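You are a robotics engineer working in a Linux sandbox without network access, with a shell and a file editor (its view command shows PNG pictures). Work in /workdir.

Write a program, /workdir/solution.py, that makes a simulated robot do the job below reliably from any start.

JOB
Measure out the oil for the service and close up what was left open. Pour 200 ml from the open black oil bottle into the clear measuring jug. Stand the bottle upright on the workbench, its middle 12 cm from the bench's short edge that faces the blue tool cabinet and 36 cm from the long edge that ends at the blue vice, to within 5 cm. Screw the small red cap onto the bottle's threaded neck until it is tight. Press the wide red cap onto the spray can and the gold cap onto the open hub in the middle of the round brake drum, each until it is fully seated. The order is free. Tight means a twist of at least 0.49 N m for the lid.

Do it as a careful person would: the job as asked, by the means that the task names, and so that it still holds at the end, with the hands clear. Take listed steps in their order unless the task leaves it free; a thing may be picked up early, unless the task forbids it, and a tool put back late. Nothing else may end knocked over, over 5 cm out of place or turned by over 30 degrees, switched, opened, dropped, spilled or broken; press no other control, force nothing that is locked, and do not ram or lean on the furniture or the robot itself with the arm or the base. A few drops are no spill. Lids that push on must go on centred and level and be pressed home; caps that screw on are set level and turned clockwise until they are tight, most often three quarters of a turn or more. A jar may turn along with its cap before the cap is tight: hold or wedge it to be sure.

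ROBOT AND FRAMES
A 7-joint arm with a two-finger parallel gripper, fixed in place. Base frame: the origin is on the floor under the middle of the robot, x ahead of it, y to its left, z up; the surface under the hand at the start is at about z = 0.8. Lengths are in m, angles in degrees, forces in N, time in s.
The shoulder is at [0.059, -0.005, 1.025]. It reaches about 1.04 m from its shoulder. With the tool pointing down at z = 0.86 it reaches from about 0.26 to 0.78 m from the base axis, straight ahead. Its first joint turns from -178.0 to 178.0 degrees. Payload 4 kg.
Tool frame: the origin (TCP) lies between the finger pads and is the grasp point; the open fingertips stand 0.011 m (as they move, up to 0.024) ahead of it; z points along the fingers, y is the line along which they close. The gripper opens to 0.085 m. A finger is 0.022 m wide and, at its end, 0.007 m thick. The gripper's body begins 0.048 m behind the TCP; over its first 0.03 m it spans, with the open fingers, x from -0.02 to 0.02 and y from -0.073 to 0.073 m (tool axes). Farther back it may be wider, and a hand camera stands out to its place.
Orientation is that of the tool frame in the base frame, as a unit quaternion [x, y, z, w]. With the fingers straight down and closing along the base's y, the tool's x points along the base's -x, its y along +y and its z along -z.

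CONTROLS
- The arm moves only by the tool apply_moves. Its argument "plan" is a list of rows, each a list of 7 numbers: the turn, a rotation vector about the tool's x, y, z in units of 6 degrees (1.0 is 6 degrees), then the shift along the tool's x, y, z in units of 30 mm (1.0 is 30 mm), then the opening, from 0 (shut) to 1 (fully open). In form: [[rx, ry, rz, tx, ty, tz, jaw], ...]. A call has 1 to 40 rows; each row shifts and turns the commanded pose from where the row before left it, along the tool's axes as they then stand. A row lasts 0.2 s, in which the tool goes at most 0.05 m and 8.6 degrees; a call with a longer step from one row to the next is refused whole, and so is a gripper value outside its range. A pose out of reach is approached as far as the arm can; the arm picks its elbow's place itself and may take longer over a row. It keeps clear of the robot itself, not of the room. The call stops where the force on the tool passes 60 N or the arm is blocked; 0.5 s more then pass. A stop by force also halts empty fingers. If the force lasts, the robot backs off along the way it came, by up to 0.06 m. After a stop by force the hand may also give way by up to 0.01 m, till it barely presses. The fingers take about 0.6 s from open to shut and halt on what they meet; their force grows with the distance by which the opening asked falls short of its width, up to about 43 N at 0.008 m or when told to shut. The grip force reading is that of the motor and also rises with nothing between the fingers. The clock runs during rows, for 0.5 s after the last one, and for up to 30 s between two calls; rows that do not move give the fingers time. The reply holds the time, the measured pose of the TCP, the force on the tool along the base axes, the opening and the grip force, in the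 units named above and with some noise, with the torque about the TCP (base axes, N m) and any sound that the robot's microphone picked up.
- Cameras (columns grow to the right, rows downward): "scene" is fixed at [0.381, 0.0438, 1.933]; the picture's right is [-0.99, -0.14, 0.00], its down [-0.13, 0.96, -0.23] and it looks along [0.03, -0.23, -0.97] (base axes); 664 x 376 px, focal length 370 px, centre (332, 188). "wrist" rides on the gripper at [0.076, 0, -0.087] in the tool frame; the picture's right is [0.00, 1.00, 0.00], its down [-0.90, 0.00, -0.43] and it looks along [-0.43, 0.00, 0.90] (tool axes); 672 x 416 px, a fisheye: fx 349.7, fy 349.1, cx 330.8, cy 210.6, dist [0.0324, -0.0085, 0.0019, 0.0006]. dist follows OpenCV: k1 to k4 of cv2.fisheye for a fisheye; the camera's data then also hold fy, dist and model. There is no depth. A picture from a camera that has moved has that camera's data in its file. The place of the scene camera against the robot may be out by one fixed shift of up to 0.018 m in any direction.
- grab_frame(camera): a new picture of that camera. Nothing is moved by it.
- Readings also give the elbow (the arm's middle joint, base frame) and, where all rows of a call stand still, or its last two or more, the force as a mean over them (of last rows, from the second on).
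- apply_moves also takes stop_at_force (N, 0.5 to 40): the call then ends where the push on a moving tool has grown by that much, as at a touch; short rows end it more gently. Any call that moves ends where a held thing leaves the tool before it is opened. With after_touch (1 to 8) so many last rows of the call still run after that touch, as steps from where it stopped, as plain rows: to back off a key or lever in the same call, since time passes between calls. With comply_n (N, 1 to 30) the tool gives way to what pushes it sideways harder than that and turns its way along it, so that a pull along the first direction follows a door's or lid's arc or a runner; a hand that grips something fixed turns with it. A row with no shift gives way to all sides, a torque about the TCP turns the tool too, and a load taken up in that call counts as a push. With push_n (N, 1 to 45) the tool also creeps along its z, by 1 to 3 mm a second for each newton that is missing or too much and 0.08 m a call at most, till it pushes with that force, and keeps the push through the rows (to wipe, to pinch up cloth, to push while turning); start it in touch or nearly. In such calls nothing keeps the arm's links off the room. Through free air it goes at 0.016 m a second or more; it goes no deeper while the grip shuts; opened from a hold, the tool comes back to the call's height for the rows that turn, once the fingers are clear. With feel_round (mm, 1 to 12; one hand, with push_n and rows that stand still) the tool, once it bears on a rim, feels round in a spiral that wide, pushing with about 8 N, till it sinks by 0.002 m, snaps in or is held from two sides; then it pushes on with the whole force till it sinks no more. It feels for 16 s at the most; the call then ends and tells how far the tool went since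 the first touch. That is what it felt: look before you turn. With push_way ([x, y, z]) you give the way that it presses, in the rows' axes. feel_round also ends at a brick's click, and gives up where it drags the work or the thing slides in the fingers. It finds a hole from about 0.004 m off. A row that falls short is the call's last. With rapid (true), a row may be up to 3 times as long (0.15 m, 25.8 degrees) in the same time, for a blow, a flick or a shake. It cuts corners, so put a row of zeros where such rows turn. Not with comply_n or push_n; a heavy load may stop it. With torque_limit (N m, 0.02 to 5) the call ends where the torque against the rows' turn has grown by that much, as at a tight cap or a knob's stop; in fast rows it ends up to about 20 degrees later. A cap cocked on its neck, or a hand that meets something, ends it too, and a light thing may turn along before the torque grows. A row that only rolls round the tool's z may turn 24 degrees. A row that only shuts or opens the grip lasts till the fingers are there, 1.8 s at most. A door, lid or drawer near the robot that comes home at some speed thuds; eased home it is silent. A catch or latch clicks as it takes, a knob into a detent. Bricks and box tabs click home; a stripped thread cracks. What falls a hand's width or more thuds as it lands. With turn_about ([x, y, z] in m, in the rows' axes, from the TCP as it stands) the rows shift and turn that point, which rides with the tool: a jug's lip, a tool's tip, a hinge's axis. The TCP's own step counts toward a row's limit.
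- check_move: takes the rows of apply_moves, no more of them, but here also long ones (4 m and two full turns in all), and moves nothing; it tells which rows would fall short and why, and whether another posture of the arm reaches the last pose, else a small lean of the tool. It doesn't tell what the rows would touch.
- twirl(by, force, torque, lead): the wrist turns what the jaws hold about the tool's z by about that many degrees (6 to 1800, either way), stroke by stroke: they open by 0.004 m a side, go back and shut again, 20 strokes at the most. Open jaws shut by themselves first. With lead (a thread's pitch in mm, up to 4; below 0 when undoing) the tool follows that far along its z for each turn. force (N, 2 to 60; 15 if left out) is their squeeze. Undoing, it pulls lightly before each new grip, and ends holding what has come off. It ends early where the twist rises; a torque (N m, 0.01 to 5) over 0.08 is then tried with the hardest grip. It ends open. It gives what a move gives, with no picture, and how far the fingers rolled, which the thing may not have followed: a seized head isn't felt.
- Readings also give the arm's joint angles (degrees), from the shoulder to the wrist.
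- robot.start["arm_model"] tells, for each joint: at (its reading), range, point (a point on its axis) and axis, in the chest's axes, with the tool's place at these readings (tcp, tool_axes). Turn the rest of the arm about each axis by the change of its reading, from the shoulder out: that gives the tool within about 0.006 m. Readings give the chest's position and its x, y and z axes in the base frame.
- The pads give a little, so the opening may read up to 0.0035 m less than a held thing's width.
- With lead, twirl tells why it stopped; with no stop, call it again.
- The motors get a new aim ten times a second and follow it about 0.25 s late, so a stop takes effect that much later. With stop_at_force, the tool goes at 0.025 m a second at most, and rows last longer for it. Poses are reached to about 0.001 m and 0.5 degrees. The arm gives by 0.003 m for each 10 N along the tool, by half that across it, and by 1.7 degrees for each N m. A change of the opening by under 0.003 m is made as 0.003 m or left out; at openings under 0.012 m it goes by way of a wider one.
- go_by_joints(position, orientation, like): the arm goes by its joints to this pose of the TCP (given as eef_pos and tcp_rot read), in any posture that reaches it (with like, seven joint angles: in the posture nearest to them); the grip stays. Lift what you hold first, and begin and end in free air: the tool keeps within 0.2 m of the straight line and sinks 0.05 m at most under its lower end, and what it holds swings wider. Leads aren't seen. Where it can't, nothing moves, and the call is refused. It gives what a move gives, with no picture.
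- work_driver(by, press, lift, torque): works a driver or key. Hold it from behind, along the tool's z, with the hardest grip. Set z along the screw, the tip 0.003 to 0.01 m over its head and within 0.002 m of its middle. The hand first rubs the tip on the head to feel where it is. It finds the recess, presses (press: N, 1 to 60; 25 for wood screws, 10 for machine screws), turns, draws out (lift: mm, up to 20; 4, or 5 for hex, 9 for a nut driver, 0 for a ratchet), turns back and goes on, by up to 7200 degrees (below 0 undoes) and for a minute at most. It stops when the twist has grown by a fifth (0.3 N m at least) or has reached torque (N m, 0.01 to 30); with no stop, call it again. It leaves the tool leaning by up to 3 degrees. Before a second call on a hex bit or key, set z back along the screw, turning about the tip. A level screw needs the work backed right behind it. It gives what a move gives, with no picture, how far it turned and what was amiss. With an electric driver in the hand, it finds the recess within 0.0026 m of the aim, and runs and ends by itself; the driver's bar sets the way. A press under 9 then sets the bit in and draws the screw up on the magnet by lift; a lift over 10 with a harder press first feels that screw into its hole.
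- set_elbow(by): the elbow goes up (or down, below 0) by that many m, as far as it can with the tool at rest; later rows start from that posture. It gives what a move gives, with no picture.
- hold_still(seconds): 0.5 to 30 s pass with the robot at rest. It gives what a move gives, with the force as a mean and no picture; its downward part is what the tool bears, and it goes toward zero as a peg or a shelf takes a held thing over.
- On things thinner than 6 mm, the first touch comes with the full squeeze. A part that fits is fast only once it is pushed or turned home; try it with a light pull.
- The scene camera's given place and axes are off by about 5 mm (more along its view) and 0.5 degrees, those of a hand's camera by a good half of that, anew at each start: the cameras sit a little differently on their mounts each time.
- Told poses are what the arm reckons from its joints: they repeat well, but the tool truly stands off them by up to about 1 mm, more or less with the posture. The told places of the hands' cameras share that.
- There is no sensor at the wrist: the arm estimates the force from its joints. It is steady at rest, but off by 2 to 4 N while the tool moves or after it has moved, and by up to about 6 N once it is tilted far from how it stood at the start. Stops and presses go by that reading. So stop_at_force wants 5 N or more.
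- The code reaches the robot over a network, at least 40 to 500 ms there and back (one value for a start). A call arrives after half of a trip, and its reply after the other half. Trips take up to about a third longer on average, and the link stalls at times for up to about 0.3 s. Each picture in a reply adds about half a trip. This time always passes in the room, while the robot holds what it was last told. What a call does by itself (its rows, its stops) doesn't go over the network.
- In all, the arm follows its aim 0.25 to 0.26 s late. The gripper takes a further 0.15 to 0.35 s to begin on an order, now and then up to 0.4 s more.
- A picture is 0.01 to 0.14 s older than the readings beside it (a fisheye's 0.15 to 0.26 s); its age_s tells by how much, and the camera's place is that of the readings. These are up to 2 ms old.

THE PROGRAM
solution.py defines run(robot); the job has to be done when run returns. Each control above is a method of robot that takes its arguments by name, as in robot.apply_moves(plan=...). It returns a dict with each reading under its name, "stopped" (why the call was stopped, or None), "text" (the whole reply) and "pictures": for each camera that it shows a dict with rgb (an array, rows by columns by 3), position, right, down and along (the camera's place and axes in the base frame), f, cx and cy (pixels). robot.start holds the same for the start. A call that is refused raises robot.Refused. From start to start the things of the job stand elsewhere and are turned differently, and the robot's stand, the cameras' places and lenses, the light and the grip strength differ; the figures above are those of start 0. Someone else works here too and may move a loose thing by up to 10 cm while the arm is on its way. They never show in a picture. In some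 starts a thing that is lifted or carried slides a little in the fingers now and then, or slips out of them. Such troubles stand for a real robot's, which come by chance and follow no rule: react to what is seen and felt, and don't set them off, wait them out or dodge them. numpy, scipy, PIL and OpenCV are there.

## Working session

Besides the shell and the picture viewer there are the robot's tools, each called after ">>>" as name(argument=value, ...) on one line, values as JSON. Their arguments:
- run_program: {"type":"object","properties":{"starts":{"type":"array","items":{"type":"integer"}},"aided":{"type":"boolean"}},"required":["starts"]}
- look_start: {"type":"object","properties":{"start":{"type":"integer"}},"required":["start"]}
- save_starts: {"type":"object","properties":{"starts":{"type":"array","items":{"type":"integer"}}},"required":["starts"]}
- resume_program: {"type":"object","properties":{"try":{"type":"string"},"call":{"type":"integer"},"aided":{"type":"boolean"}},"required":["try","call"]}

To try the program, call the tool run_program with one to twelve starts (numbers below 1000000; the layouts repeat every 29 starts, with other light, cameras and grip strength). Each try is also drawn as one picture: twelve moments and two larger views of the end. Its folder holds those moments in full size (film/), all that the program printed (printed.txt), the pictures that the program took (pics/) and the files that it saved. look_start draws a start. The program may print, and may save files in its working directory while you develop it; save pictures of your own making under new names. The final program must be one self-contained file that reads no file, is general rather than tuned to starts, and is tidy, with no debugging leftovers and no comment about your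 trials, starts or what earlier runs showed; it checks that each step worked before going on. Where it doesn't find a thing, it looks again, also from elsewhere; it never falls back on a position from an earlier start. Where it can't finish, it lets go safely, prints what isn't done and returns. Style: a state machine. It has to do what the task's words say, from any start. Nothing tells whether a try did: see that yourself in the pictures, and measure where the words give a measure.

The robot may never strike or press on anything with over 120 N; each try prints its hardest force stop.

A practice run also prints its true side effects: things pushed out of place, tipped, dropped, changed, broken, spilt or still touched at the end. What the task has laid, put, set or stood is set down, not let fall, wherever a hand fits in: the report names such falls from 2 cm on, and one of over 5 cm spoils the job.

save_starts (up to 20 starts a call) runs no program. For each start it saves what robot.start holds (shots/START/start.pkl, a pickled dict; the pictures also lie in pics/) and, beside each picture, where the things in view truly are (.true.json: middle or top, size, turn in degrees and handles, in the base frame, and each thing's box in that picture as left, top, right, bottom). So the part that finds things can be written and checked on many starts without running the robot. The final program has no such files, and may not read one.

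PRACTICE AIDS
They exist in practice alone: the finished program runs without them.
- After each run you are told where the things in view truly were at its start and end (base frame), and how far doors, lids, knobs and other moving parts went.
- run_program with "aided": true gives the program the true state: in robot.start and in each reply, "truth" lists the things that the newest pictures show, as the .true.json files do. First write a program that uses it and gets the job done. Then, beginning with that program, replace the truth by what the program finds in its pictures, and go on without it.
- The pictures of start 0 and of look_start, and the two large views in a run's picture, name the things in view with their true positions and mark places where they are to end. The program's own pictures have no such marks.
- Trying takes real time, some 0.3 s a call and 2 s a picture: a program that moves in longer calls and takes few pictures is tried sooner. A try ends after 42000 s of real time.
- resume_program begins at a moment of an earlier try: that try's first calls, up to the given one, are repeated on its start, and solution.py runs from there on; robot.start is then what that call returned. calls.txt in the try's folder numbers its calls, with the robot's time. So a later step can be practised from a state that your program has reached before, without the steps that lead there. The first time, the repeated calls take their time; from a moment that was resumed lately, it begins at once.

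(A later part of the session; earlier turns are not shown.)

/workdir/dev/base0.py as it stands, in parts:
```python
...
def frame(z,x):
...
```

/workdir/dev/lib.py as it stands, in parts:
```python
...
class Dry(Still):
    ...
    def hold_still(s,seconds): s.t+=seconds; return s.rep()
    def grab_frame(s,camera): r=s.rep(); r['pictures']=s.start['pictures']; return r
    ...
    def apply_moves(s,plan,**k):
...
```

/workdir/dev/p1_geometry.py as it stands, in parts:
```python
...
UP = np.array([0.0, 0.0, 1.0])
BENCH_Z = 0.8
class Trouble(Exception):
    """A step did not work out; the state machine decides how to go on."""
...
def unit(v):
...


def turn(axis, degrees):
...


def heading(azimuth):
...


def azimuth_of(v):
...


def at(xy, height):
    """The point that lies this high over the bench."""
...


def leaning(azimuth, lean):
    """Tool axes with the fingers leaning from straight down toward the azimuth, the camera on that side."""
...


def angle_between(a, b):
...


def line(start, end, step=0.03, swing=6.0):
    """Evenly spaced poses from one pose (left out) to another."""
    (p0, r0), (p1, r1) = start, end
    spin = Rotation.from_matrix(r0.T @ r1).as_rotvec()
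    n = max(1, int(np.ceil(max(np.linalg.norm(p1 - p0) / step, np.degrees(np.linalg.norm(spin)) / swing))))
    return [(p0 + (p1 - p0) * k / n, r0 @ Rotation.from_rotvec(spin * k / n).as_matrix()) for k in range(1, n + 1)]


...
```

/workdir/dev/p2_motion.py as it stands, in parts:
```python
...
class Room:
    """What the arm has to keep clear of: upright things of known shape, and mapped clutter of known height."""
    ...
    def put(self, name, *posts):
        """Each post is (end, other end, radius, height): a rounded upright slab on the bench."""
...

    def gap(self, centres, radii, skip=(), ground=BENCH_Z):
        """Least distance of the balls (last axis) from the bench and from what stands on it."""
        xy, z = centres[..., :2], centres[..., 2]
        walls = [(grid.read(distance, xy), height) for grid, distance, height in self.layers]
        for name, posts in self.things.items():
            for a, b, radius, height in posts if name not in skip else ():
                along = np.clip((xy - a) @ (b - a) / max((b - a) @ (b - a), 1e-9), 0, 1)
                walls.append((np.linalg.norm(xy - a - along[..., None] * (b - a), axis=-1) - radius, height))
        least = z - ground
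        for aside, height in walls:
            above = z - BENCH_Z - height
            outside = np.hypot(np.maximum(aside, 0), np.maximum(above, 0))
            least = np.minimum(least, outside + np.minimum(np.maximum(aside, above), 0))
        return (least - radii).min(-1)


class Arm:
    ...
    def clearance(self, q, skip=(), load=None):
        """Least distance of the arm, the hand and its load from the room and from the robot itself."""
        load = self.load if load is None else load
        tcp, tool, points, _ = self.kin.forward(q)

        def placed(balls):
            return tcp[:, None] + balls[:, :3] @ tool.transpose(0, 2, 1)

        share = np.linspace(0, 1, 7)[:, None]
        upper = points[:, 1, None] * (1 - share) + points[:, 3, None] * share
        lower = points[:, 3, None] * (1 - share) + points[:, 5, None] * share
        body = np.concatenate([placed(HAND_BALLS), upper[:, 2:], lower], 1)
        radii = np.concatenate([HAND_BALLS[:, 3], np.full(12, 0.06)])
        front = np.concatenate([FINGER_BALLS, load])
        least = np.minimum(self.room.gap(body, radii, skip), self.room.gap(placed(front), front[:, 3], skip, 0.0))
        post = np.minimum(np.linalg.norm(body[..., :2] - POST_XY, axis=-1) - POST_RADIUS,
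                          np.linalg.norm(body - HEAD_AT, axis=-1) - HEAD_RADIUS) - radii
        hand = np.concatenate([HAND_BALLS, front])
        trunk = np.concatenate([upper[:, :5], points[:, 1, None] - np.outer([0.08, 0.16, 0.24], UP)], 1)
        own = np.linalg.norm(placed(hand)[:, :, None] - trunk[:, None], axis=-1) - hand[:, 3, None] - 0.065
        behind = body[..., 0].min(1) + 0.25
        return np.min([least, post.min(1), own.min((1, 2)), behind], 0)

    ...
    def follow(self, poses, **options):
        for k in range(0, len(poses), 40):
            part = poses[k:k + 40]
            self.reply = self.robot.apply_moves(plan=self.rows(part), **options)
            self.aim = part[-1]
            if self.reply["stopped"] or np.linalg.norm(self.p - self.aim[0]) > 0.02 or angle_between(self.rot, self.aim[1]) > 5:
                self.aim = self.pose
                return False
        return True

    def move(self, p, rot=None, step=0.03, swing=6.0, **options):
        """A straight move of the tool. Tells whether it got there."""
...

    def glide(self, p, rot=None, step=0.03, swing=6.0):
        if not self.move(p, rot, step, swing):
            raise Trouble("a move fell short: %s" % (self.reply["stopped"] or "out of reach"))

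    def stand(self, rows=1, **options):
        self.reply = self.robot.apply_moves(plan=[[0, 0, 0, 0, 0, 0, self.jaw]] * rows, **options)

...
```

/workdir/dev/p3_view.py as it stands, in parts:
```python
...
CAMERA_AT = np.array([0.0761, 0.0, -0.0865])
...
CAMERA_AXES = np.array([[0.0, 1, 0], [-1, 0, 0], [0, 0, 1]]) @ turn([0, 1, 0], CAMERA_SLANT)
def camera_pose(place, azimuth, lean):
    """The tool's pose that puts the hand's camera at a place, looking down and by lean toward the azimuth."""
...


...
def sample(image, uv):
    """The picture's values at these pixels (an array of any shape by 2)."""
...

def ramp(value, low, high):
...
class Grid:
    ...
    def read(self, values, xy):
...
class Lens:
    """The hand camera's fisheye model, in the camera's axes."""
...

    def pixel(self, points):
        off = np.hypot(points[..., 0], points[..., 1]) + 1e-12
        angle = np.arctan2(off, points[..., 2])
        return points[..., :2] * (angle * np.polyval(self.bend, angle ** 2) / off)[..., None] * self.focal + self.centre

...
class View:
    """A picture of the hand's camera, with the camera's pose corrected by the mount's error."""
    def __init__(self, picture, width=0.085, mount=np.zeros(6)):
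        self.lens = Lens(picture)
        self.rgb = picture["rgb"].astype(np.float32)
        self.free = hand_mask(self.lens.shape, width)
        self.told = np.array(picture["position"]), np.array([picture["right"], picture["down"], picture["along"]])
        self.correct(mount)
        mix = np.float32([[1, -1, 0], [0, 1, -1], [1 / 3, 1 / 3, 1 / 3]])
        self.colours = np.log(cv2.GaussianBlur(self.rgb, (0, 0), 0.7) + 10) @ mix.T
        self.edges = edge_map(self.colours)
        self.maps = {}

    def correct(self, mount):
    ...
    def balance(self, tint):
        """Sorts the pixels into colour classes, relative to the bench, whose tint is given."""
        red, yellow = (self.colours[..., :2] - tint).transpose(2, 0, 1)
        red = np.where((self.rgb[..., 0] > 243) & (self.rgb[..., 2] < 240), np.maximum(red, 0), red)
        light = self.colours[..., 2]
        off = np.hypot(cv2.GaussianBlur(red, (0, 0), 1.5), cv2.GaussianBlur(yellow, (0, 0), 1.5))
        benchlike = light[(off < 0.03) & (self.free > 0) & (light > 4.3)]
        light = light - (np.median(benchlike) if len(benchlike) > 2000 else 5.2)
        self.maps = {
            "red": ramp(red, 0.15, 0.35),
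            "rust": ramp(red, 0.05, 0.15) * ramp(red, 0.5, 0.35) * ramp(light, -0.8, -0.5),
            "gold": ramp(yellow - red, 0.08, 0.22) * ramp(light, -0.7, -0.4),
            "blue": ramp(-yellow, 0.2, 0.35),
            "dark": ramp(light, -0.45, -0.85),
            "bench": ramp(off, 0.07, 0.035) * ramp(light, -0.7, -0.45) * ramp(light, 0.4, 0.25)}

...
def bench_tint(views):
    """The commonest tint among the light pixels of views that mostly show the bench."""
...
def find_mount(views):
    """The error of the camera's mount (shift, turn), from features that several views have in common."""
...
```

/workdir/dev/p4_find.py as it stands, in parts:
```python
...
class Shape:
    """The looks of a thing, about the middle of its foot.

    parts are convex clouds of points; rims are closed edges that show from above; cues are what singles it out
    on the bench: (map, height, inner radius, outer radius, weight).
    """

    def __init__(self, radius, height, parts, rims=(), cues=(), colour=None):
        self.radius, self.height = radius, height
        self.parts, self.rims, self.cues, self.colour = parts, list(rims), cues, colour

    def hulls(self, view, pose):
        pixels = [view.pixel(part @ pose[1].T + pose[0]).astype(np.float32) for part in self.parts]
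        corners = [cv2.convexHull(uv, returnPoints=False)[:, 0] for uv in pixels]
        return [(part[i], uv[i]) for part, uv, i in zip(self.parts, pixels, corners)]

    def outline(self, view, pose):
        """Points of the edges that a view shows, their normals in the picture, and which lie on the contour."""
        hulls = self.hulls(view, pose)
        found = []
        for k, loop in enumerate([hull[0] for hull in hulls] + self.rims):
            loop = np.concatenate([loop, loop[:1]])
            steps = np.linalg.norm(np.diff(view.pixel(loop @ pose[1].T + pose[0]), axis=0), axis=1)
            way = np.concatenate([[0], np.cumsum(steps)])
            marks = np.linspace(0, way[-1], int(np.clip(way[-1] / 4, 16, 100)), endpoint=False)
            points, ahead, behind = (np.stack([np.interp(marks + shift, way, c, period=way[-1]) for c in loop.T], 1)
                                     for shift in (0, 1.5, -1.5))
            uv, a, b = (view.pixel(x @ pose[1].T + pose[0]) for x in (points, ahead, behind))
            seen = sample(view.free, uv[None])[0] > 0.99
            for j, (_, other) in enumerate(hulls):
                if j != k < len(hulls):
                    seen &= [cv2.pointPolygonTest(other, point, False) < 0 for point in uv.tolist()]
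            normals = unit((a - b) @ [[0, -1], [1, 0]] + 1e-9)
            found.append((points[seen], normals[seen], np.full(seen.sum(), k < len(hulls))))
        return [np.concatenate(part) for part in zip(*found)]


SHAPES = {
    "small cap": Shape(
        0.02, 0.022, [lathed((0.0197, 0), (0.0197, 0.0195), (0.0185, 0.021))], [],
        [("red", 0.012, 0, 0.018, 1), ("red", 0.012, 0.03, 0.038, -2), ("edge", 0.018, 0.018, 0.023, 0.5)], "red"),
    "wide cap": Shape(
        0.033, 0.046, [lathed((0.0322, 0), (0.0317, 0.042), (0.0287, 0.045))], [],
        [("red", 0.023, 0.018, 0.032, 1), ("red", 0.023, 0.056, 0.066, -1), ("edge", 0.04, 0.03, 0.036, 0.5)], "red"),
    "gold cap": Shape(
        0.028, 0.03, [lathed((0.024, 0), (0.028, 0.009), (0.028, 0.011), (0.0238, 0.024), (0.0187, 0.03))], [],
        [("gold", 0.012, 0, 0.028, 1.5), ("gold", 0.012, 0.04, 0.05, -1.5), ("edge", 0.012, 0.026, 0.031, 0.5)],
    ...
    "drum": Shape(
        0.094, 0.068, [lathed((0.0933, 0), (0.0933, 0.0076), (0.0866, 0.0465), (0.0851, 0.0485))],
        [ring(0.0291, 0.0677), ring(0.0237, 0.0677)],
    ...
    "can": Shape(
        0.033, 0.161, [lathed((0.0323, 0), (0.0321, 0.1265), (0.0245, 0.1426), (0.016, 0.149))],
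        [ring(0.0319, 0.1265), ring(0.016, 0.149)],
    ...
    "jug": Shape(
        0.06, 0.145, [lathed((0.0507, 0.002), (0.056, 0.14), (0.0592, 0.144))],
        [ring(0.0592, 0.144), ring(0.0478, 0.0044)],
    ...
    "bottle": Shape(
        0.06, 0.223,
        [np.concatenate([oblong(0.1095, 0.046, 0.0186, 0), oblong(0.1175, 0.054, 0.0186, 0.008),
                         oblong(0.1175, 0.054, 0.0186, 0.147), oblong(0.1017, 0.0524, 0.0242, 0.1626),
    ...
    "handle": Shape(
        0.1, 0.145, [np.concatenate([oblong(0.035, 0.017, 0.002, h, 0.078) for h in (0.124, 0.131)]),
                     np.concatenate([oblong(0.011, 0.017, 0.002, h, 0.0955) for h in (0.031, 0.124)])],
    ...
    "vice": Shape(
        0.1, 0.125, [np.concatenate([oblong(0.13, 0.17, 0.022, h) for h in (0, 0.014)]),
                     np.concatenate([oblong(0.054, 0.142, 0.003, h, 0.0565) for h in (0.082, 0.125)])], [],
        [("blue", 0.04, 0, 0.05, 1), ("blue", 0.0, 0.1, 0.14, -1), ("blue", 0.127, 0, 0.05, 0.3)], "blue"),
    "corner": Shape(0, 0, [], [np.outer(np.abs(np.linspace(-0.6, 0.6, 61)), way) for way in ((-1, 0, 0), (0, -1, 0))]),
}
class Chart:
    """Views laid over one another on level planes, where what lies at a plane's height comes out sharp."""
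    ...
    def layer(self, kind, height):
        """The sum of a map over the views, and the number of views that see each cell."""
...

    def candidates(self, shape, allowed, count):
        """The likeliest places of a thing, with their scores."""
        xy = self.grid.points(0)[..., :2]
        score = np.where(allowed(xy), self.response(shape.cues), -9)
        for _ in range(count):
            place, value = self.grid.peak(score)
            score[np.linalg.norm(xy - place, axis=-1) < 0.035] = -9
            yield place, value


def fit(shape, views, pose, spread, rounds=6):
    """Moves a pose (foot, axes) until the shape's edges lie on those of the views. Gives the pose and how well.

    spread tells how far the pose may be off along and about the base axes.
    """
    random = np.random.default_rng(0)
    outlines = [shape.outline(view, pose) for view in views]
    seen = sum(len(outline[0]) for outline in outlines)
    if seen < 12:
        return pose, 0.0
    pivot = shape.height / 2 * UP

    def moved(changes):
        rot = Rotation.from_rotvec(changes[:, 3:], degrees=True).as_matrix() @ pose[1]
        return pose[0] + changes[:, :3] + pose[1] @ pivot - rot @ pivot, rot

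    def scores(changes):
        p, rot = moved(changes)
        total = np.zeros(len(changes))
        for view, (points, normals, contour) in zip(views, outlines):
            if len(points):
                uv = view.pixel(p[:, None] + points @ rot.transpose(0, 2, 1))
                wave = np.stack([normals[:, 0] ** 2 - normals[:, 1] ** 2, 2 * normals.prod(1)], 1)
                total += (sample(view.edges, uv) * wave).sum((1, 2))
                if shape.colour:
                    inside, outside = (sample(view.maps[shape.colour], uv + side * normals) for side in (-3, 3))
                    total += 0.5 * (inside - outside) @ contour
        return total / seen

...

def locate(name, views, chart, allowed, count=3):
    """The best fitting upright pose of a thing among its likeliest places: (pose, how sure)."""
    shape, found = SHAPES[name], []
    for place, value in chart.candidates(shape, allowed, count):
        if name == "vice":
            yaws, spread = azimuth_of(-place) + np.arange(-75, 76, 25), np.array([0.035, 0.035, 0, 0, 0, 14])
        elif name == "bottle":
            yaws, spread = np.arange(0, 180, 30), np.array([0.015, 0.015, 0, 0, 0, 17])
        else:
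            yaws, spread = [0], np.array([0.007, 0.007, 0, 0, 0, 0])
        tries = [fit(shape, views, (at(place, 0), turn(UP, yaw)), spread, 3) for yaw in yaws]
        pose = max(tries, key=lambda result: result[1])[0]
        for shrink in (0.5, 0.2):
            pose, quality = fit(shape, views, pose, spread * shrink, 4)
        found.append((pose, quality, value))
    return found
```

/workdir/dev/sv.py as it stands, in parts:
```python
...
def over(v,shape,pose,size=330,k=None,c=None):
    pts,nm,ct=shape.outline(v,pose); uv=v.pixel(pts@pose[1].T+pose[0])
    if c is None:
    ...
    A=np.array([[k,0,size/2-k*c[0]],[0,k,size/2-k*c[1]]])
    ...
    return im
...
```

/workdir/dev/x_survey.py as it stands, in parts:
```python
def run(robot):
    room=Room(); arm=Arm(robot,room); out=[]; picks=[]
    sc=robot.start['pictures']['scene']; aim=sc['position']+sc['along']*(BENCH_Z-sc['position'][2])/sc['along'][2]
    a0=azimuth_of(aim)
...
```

```bash
cd /workdir/dev && python3 - <<'E'
s=open('p1_geometry.py').read()
s=s.replace('''def line(start''','''def chain(outer, inner):
    """A pose (place, axes) that is given in the frame of another pose."""
    return outer[0] + outer[1] @ inner[0], outer[1] @ inner[1]


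def undo(pose):
    return -pose[1].T @ pose[0], pose[1].T


def raised(pose, by):
    return pose[0] + by * UP, pose[1]


def backed(pose, by):
    return pose[0] - by * pose[1][:, 2], pose[1]


def apart(a, b):
    """The level distance of two places."""
    return float(np.linalg.norm(np.asarray(a)[:2] - np.asarray(b)[:2]))


def line(start''')
open('p1_geometry.py','w').write(s)

s=open('p2_motion.py').read()
s=s.replace('''        least = np.minimum(self.room.gap(body, radii, skip), self.room.gap(placed(front), front[:, 3], skip, 0.0))
''','''        least = np.minimum(self.room.gap(body, radii, set(skip) - {"bench"}),
                           self.room.gap(placed(front), front[:, 3], skip))
''')
s=s.replace("def gap(self, centres, radii, skip=(), ground=BENCH_Z):","def gap(self, centres, radii, skip=()):")
s=s.replace("        least = z - ground\n",'        least = z - (0 if "bench" in skip else BENCH_Z)\n')
s=s.replace('''            if self.reply["stopped"] or np.linalg.norm(self.p - self.aim[0]) > 0.02 or angle_between(self.rot, self.aim[1]) > 5:
''','''            short = np.linalg.norm(self.p - self.aim[0]) > 0.02 or angle_between(self.rot, self.aim[1]) > 5
            if self.reply["stopped"] or short:
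''')
a=s.index('    def stand(self'); 
s=s[:a]+'''    def touch(self, p, force=6):
        """Creeps toward a place until something is felt. Tells whether something was."""
        return not self.move(p, step=0.004, stop_at_force=force)

    def press(self, force, rows, **options):
        """Pushes straight down with a force. Tells whether something was heard to snap in."""
        self.reply = self.robot.apply_moves(plan=[[0, 0, 0, 0, 0, 0, self.jaw]] * rows, push_n=force,
                                            push_way=(-self.rot[2]).tolist(), **options)
        self.aim = self.p, self.aim[1]
        return self.heard("snap")

    def heard(self, sound):
        return any(text.startswith("heard") and sound in text for text in self.reply["text"].splitlines())

    def grip(self, width):
        self.jaw = float(np.clip(width / 0.085, 0, 1))
        self.reply = self.robot.apply_moves(plan=[[0, 0, 0, 0, 0, 0, self.jaw]])

    def wait(self, seconds=0.5):
        """Rests, and gives the mean force on the tool."""
        self.reply = self.robot.hold_still(seconds=seconds)
        return np.array(self.reply["mean force"])

'''
s=s.replace('''    def glide(self, p, rot=None, step=0.03, swing=6.0):
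        if not self.move(p, rot, step, swing):
            raise Trouble("a move fell short: %s" % (self.reply["stopped"] or "out of reach"))
''','''    def trace(self, poses, step=0.03, swing=6.0):
        """Straight moves through these poses."""
        poses = [pose for a, b in zip([self.aim] + poses, poses) for pose in line(a, b, step, swing)]
        if not self.follow(poses):
            raise Trouble("a move fell short: %s" % (self.reply["stopped"] or "out of reach"))
''')
open('p2_motion.py','w').write(s)

s=open('p3_view.py').read()
s=s.replace('''    def pixel(self, points):
        return self.lens.pixel((points - self.place) @ self.axes.T)
''','''    def hide(self, shape, pose, margin=9):
        """Takes the pixels that a thing covers out of use."""
        for _, hull in shape.hulls(self, pose):
            hull = np.int32(np.clip(hull, -2000, 2000))
            cv2.fillPoly(self.free, [hull], 0)
            cv2.polylines(self.free, [hull], True, 0, 2 * margin)

    def pixel(self, points):
        return self.lens.pixel((points - self.place) @ self.axes.T)
''')
open('p3_view.py','w').write(s)

s=open('p4_find.py').read()
s=s[:s.index('def locate(')]
s=s.replace('''    on the bench: (map, height, inner radius, outer radius, weight).
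    """

    def __init__(self, radius, height, parts, rims=(), cues=(), colour=None):
        self.radius, self.height = radius, height
        self.parts, self.rims, self.cues, self.colour = parts, list(rims), cues, colour
''','''    on the bench: (map, height, inner radius, outer radius, weight); sure is the least fit that is believed.
    """

    def __init__(self, sure, height, parts, rims=(), cues=(), colour=None):
        self.sure, self.height = sure, height
        self.parts, self.rims, self.cues, self.colour = parts, list(rims), cues, colour
''')
for a,b in (('0.02, 0.022, [lathed','0.7, 0.022, [lathed'),('0.033, 0.046, [lathed','0.7, 0.046, [lathed'),('0.028, 0.03, [lathed','0.58, 0.03, [lathed'),('0.094, 0.068, [lathed','0.4, 0.068, [lathed'),('0.033, 0.161, [lathed','0.3, 0.161, [lathed'),('0.06, 0.145, [lathed','0.26, 0.145, [lathed'),('0.06, 0.223,\n','0.55, 0.223,\n'),('0.1, 0.145, [np','0.1, 0.145, [np'),('0.1, 0.125, [np','0.55, 0.125, [np'),('Shape(0, 0, []','Shape(0.3, 0, []')):
    assert a in s,a; s=s.replace(a,b)
s=s.replace('''        """Points of the edges that a view shows, their normals in the picture, and which lie on the contour."""''','''        """Points along the edges: where they are, their normals in the picture, which are contour, which are seen."""''')
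s=s.replace('''            seen = sample(view.free, uv[None])[0] > 0.99
            for j, (_, other) in enumerate(hulls):
                if j != k < len(hulls):
                    seen &= [cv2.pointPolygonTest(other, point, False) < 0 for point in uv.tolist()]
            normals = unit((a - b) @ [[0, -1], [1, 0]] + 1e-9)
            found.append((points[seen], normals[seen], np.full(seen.sum(), k < len(hulls))))
''','''            outer = np.ones(len(uv), bool)
            for j, (_, other) in enumerate(hulls):
                if j != k < len(hulls):
                    outer &= [cv2.pointPolygonTest(other, point, False) < 0 for point in uv.tolist()]
            normals = unit((a - b) @ [[0, -1], [1, 0]] + 1e-9)
            seen = sample(view.free, uv[None])[0] > 0.99
            found.append([part[outer] for part in (points, normals, np.full(len(uv), k < len(hulls)), seen)])
''')
s=s.replace('''def fit(shape, views, pose, spread, rounds=6):''','''def fit(shape, views, pose, spread, rounds=5, frame=np.eye(3)):''')
s=s.replace('''    spread tells how far the pose may be off along and about the base axes.''','''    spread tells how far the pose may be off along and about the axes of frame.''')
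s=s.replace('''    seen = sum(len(outline[0]) for outline in outlines)
    if seen < 12:
        return pose, 0.0
''','''    evidence = max(sum(seen.sum() for *_, seen in outlines), 0.45 * np.mean([len(seen) for *_, seen in outlines]))
    outlines = [[part[seen] for part in parts] for *parts, seen in outlines]
''')
s=s.replace('''Rotation.from_rotvec(changes[:, 3:], degrees=True).as_matrix() @ pose[1]
        return pose[0] + changes[:, :3] +''','''Rotation.from_rotvec(changes[:, 3:] @ frame.T, degrees=True).as_matrix() @ pose[1]
        return pose[0] + changes[:, :3] @ frame.T +''')
s=s.replace("return total / seen","return total / evidence")
s=s.replace('''    def candidates(self, shape, allowed, count):
        """The likeliest places of a thing, with their scores."""''','''    def candidates(self, shape, allowed, count=4):
        """The likeliest places of a thing, with their scores."""''').replace("axis=-1) < 0.035] = -9","axis=-1) < 0.045] = -9")
s+='''def level_spread(shift, spin=0.0):
    return np.array([shift, shift, 0, 0, 0, spin])


def best_fit(shape, views, poses, spread):
    """The best fit from several first guesses."""
    pose = max((fit(shape, views, pose, spread, 3) for pose in poses), key=lambda result: result[1])[0]
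    return fit(shape, views, fit(shape, views, pose, spread / 2)[0], spread / 5)


def locate(name, chart, allowed):
    """Where a thing stands upright within the allowed area: (pose, how well it fits)."""
    found = []
    for place, likely in chart.candidates(SHAPES[name], allowed):
        yaws, spread = {"vice": (azimuth_of(-place) + np.arange(-75, 76, 25), level_spread(0.035, 14)),
                        "bottle": (range(0, 180, 30), level_spread(0.02, 17))}.get(name, ([0], level_spread(0.007)))
        pose, quality = best_fit(SHAPES[name], chart.views, [(at(place, 0), turn(UP, yaw)) for yaw in yaws], spread)
        found.append((quality + 0.5 * likely, pose, quality))
    return max(found, key=lambda result: result[0])[1:]


JUG_FLOOR = 0.0031


def jug_radius(height):
    return 0.0466 + 0.072 * height


def jug_millilitres(level):
    return 1e6 * np.pi / (3 * 0.072) * (jug_radius(level) ** 3 - jug_radius(JUG_FLOOR) ** 3)


def read_oil(view, jug):
    """The millilitres in the jug, from where the oil ends on its far wall, or None if that can't be made out."""
    heights = np.arange(0, 0.075, 0.0002)
    ways = np.array([heading(azimuth_of(jug - view.place) + aside) for aside in range(-50, 51, 2)])
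    uv = view.pixel(jug + jug_radius(heights)[:, None, None] * ways + heights[:, None, None] * UP)
    uv = uv[:, sample(view.free, uv[:250]).min(0) > 0.99]
    if uv.shape[1] < 15:
        return None
    oil = sample(view.maps["oil"], uv).mean(1)
    ending = np.convolve(oil, np.repeat([-1, 1], 25) / 25, "same")[25:-25]
    rough = 25 + int(np.argmax(ending))
    if ending.max() < 0.3:
        return 0.0 if oil[:50].mean() < 0.2 else None
    rise = ndimage.gaussian_filter1d(sample(view.rgb, uv)[..., 2], 3, axis=0, order=1)[rough - 15:rough + 20]
    return jug_millilitres(np.median(heights[rough - 15 + np.argmax(rise, 0)]))


'''
open('p4_find.py','w').write(s)
s=open('p3_view.py').read()
s=s.replace('''            "blue": ramp''','''            "oil": ramp(yellow, 0.05, 0.12) * ramp(light, -0.15, -0.35),
            "blue": ramp''')
open('p3_view.py','w').write(s)
s=open('sv.py').read()
s=s.replace("pts,nm,ct=shape.outline(v,pose); uv","pts,nm,ct,sn=shape.outline(v,pose); pts=pts[sn]; uv")
open('sv.py','w').write(s)
E
cat > p5_eye.py <<'E'
# What takes up room around each thing's foot: (x, y of one end, x, y of the other, radius, height).
BULK = {
    "small cap": [(0, 0, 0, 0, 0.02, 0.022)],
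    "wide cap": [(0, 0, 0, 0, 0.033, 0.046)],
    "gold cap": [(0, 0, 0, 0, 0.028, 0.03)],
    "drum": [(0, 0, 0, 0, 0.094, 0.049), (0, 0, 0, 0, 0.068, 0.068)],
    "can": [(0, 0, 0, 0, 0.033, 0.145), (0, 0, 0, 0, 0.015, 0.161)],
    "jug": [(0, 0, 0, 0, 0.06, 0.145), (-0.06, 0, 0.09, 0, 0.013, 0.145)],
    "bottle": [(-0.032, 0, 0.032, 0, 0.029, 0.175), (0, 0, 0, 0, 0.022, 0.223)],
    "vice": [(0, -0.02, 0, 0.02, 0.065, 0.015), (-0.04, -0.06, -0.04, 0.06, 0.025, 0.015),
             (0.04, -0.06, 0.04, 0.06, 0.025, 0.015), (-0.045, -0.02, -0.045, 0.02, 0.02, 0.07),
             (-0.02, 0, 0.09, 0, 0.042, 0.1), (0.057, -0.05, 0.057, 0.05, 0.035, 0.127),
             (0.13, -0.07, 0.13, 0.07, 0.015, 0.1)],
}
LOOSE = ("drum", "bottle", "jug", "can", "wide cap", "gold cap", "small cap")
CLUTTER_HEIGHT = 0.08
# The camera's places for a survey: distance from the base axis, azimuth from the bench's middle, height, lean.
SURVEY = ((0.43, -22, 0.55, -18), (0.43, 22, 0.55, -18), (0.53, 24, 0.52, -3), (0.66, 15, 0.5, 4),
          (0.66, -15, 0.5, 4), (0.53, -24, 0.52, -3))


class Eye:
    """Takes pictures, and keeps track of where the things are and of what the hand holds."""

    def __init__(self, robot, arm, room):
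        self.robot, self.arm, self.room = robot, arm, room
        self.lens = Lens(robot.start["pictures"]["wrist"])
        scene = robot.start["pictures"]["scene"]
        place, along = np.array(scene["position"]), np.array(scene["along"])
        self.middle = place + along * (BENCH_Z - place[2]) / along[2]
        self.mount, self.tint, self.corner = np.zeros(6), None, None
        self.things = {}
        self.held = {}

    def note(self, name, pose):
        self.things[name] = pose
        foot, rot = pose
        self.room.put(name, *[((foot + rot @ [x0, y0, 0])[:2], (foot + rot @ [x1, y1, 0])[:2], radius,
                               foot[2] - BENCH_Z + height) for x0, y0, x1, y1, radius, height in BULK[name]])

    def forget(self, name):
        self.things.pop(name, None)
        self.room.things.pop(name, None)

    def snap(self):
        """A new view, taken at rest."""
        self.arm.wait()
        view = View(self.robot.grab_frame(camera="wrist")["pictures"]["wrist"], self.arm.width, self.mount)
        if self.tint is not None:
            view.balance(self.tint)
        return view

    def past_load(self, view):
        for name, pose in self.held.items():
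            view.hide(SHAPES[name], chain(self.arm.pose, pose))
        return view

    def on_bench(self, xy, margin=0.0):
        inside = ((xy - self.corner[0][:2]) @ self.corner[1][:2, :2] < -margin).all(-1)
        return inside & (np.linalg.norm(xy, axis=-1) < 1.08)

    def vacant(self, xy, name):
        """Where on the bench a thing might stand, given the others."""
        room = Room()
        room.things = self.room.things
        points = np.concatenate([xy, np.full(xy.shape[:-1] + (1,), BENCH_Z + 0.012)], -1)
        return self.on_bench(xy) & (room.gap(points[..., None, :], 0, (name, "bench")) > 0.012)

    def survey(self, names, swing=0.0):
        """Looks over the whole bench from above and notes where these things are."""
        if self.corner is None:
            self.room.put("unknown", (self.middle[:2], self.middle[:2], 2.0, 0.225))
        views = []
        for reach, aside, height, lean in SURVEY:
            choices = [(out, down, inward, roll) for out in (0, 0.06) for down in (0, 0.07) for inward in (0, 0.5)
                       for roll in (0, 25, -25)]
            poses = []
            for out, down, inward, roll in choices:
                azimuth = azimuth_of(self.middle) + swing + aside * (1 - inward)
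                place = at((reach + out) * heading(azimuth), height - down)
                poses.append([camera_pose(place, azimuth + roll, lean - 90 * out)])
            self.arm.reach(poses, np.abs(choices) @ [8, 8, 2, 0.02])
            views.append(self.snap())
        if self.corner is None:
            views.append(View(self.robot.start["pictures"]["wrist"]))
            self.mount, self.tint = find_mount(views), bench_tint(views)
            for view in views:
                view.correct(self.mount)
                view.balance(self.tint)
        chart = Chart(views, 0.6 * heading(azimuth_of(self.middle)), 0.6)
        if self.corner is None:
            self.find_bench(chart)
            self.room.things.pop("unknown")
        for name in names:
            self.forget(name)
        for name in names:
            pose, quality = locate(name, chart, lambda xy: self.vacant(xy, name))
            if quality > SHAPES[name].sure:
                self.note(name, self.with_handle(views, pose) if name == "jug" else pose)
        self.map_clutter(chart)

    def find_bench(self, chart):
        """Finds the vice, then the two edges that meet at it. The corner's x axis points out over the short edge."""
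        vice, quality = locate("vice", chart, lambda xy: np.linalg.norm(xy, axis=-1) < 0.9)
        guess = vice[0] + vice[1] @ [0.065, 0.11, 0], vice[1]
        corner, sharp = best_fit(SHAPES["corner"], chart.views, [guess], level_spread(0.03, 3))
        if quality < SHAPES["vice"].sure or sharp < SHAPES["corner"].sure:
            raise Trouble("the bench's corner with the vice was not found")
        self.corner = corner
        self.note("vice", fit(SHAPES["vice"], chart.views, (vice[0], corner[1]), level_spread(0.004))[0])

    @staticmethod
    def with_handle(views, jug):
        poses = [(jug[0], turn(UP, yaw)) for yaw in range(0, 360, 30)]
        return best_fit(SHAPES["handle"], views, poses, level_spread(0, 16))[0]

    def map_clutter(self, chart):
        """Whatever is neither bench nor flat blue cloth nor a known thing is taken as something to keep clear of."""
        for view in chart.views:
            for name, pose in self.things.items():
                view.hide(SHAPES[name], pose, 5)
        (bench, count), (cloth, _) = chart.layer("bench", 0.012), chart.layer("blue", 0.012)
        xy = chart.grid.points(0)[..., :2]
        odd = (bench + cloth < 0.25 * count) & self.on_bench(xy, 0.02)
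        odd = cv2.morphologyEx(np.uint8(odd), cv2.MORPH_OPEN, np.ones((7, 7)))
        distance = (ndimage.distance_transform_edt(1 - odd) - ndimage.distance_transform_edt(odd)) * chart.grid.cell
        self.room.layers = [(chart.grid, distance, CLUTTER_HEIGHT)] if odd.any() else []

    def spot(self, name, view):
        """Finds a thing at or near its last known place in one view. Gives how far it has moved, or None."""
        shape, before = SHAPES[name], self.things[name]
        pose, quality = best_fit(shape, [view], [before], level_spread(0.006, 6 * (name == "bottle")))
        other, better = locate(name, Chart([view], before[0], 0.22),
                               lambda xy: self.vacant(xy, name) & (np.linalg.norm(xy - before[0][:2], axis=-1) < 0.15))
        if better > quality + 0.05:
            pose, quality = (self.with_handle([view], other) if name == "jug" else other), better
        if quality < shape.sure:
            return None
        self.note(name, pose)
        return apart(pose[0], before[0])

    def sighting(self, target, rot, pixel, tcp_z):
        """The tool's pose with these axes and at this height from which a point shows at a pixel."""
        ray = rot @ CAMERA_AXES.T @ self.lens.ray(pixel)
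        lens = rot @ CAMERA_AT
        return target + ray * (tcp_z + lens[2] - target[2]) / min(ray[2], -0.05) - lens, rot

    def blocked(self, pose, target, skip):
        """Whether something stands between the camera and a point."""
        sight = np.linspace(pose[0] + pose[1] @ CAMERA_AT, target, 12)[:-1]
        return bool(self.room.gap(sight, 0.02, skip) < 0)

    def face(self, name, distance, steep, aside=0.0):
        """Takes the empty hand to where it has a good view of a thing, and gives that view."""
        foot = self.things[name][0]
        target = foot + SHAPES[name].height / 2 * UP
        choices = [(swing, lift) for swing in range(-150, 181, 30) for lift in (0, 15, 30) if steep + lift <= 100]
        poses, costs = [], []
        for swing, lift in choices:
            azimuth, lean = azimuth_of(foot) + swing, 90 - steep - lift
            poses.append([camera_pose(target - distance * leaning(azimuth, lean)[:, 2], azimuth, lean + -8)])
            costs.append(abs(swing - aside) / 90 + lift / 20 + 5 * self.blocked(poses[-1][0], target, (name,)))
        self.arm.reach(poses, costs, least=0.03, wanted=0.07)
        return self.snap()

    def look_at(self, name):
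        """Goes and finds a thing anew, if need be from several sides."""
        for distance, aside in ((0.33, 0), (0.4, 50), (0.45, -50)):
            if self.spot(name, self.face(name, distance, 70, aside)) is not None:
                return self.things[name]
        self.forget(name)
        raise Trouble("the %s is not where it was" % name)


E
sed -i 's/lean + -8/lean - 8/' p5_eye.py
```

```text
(no output)
```

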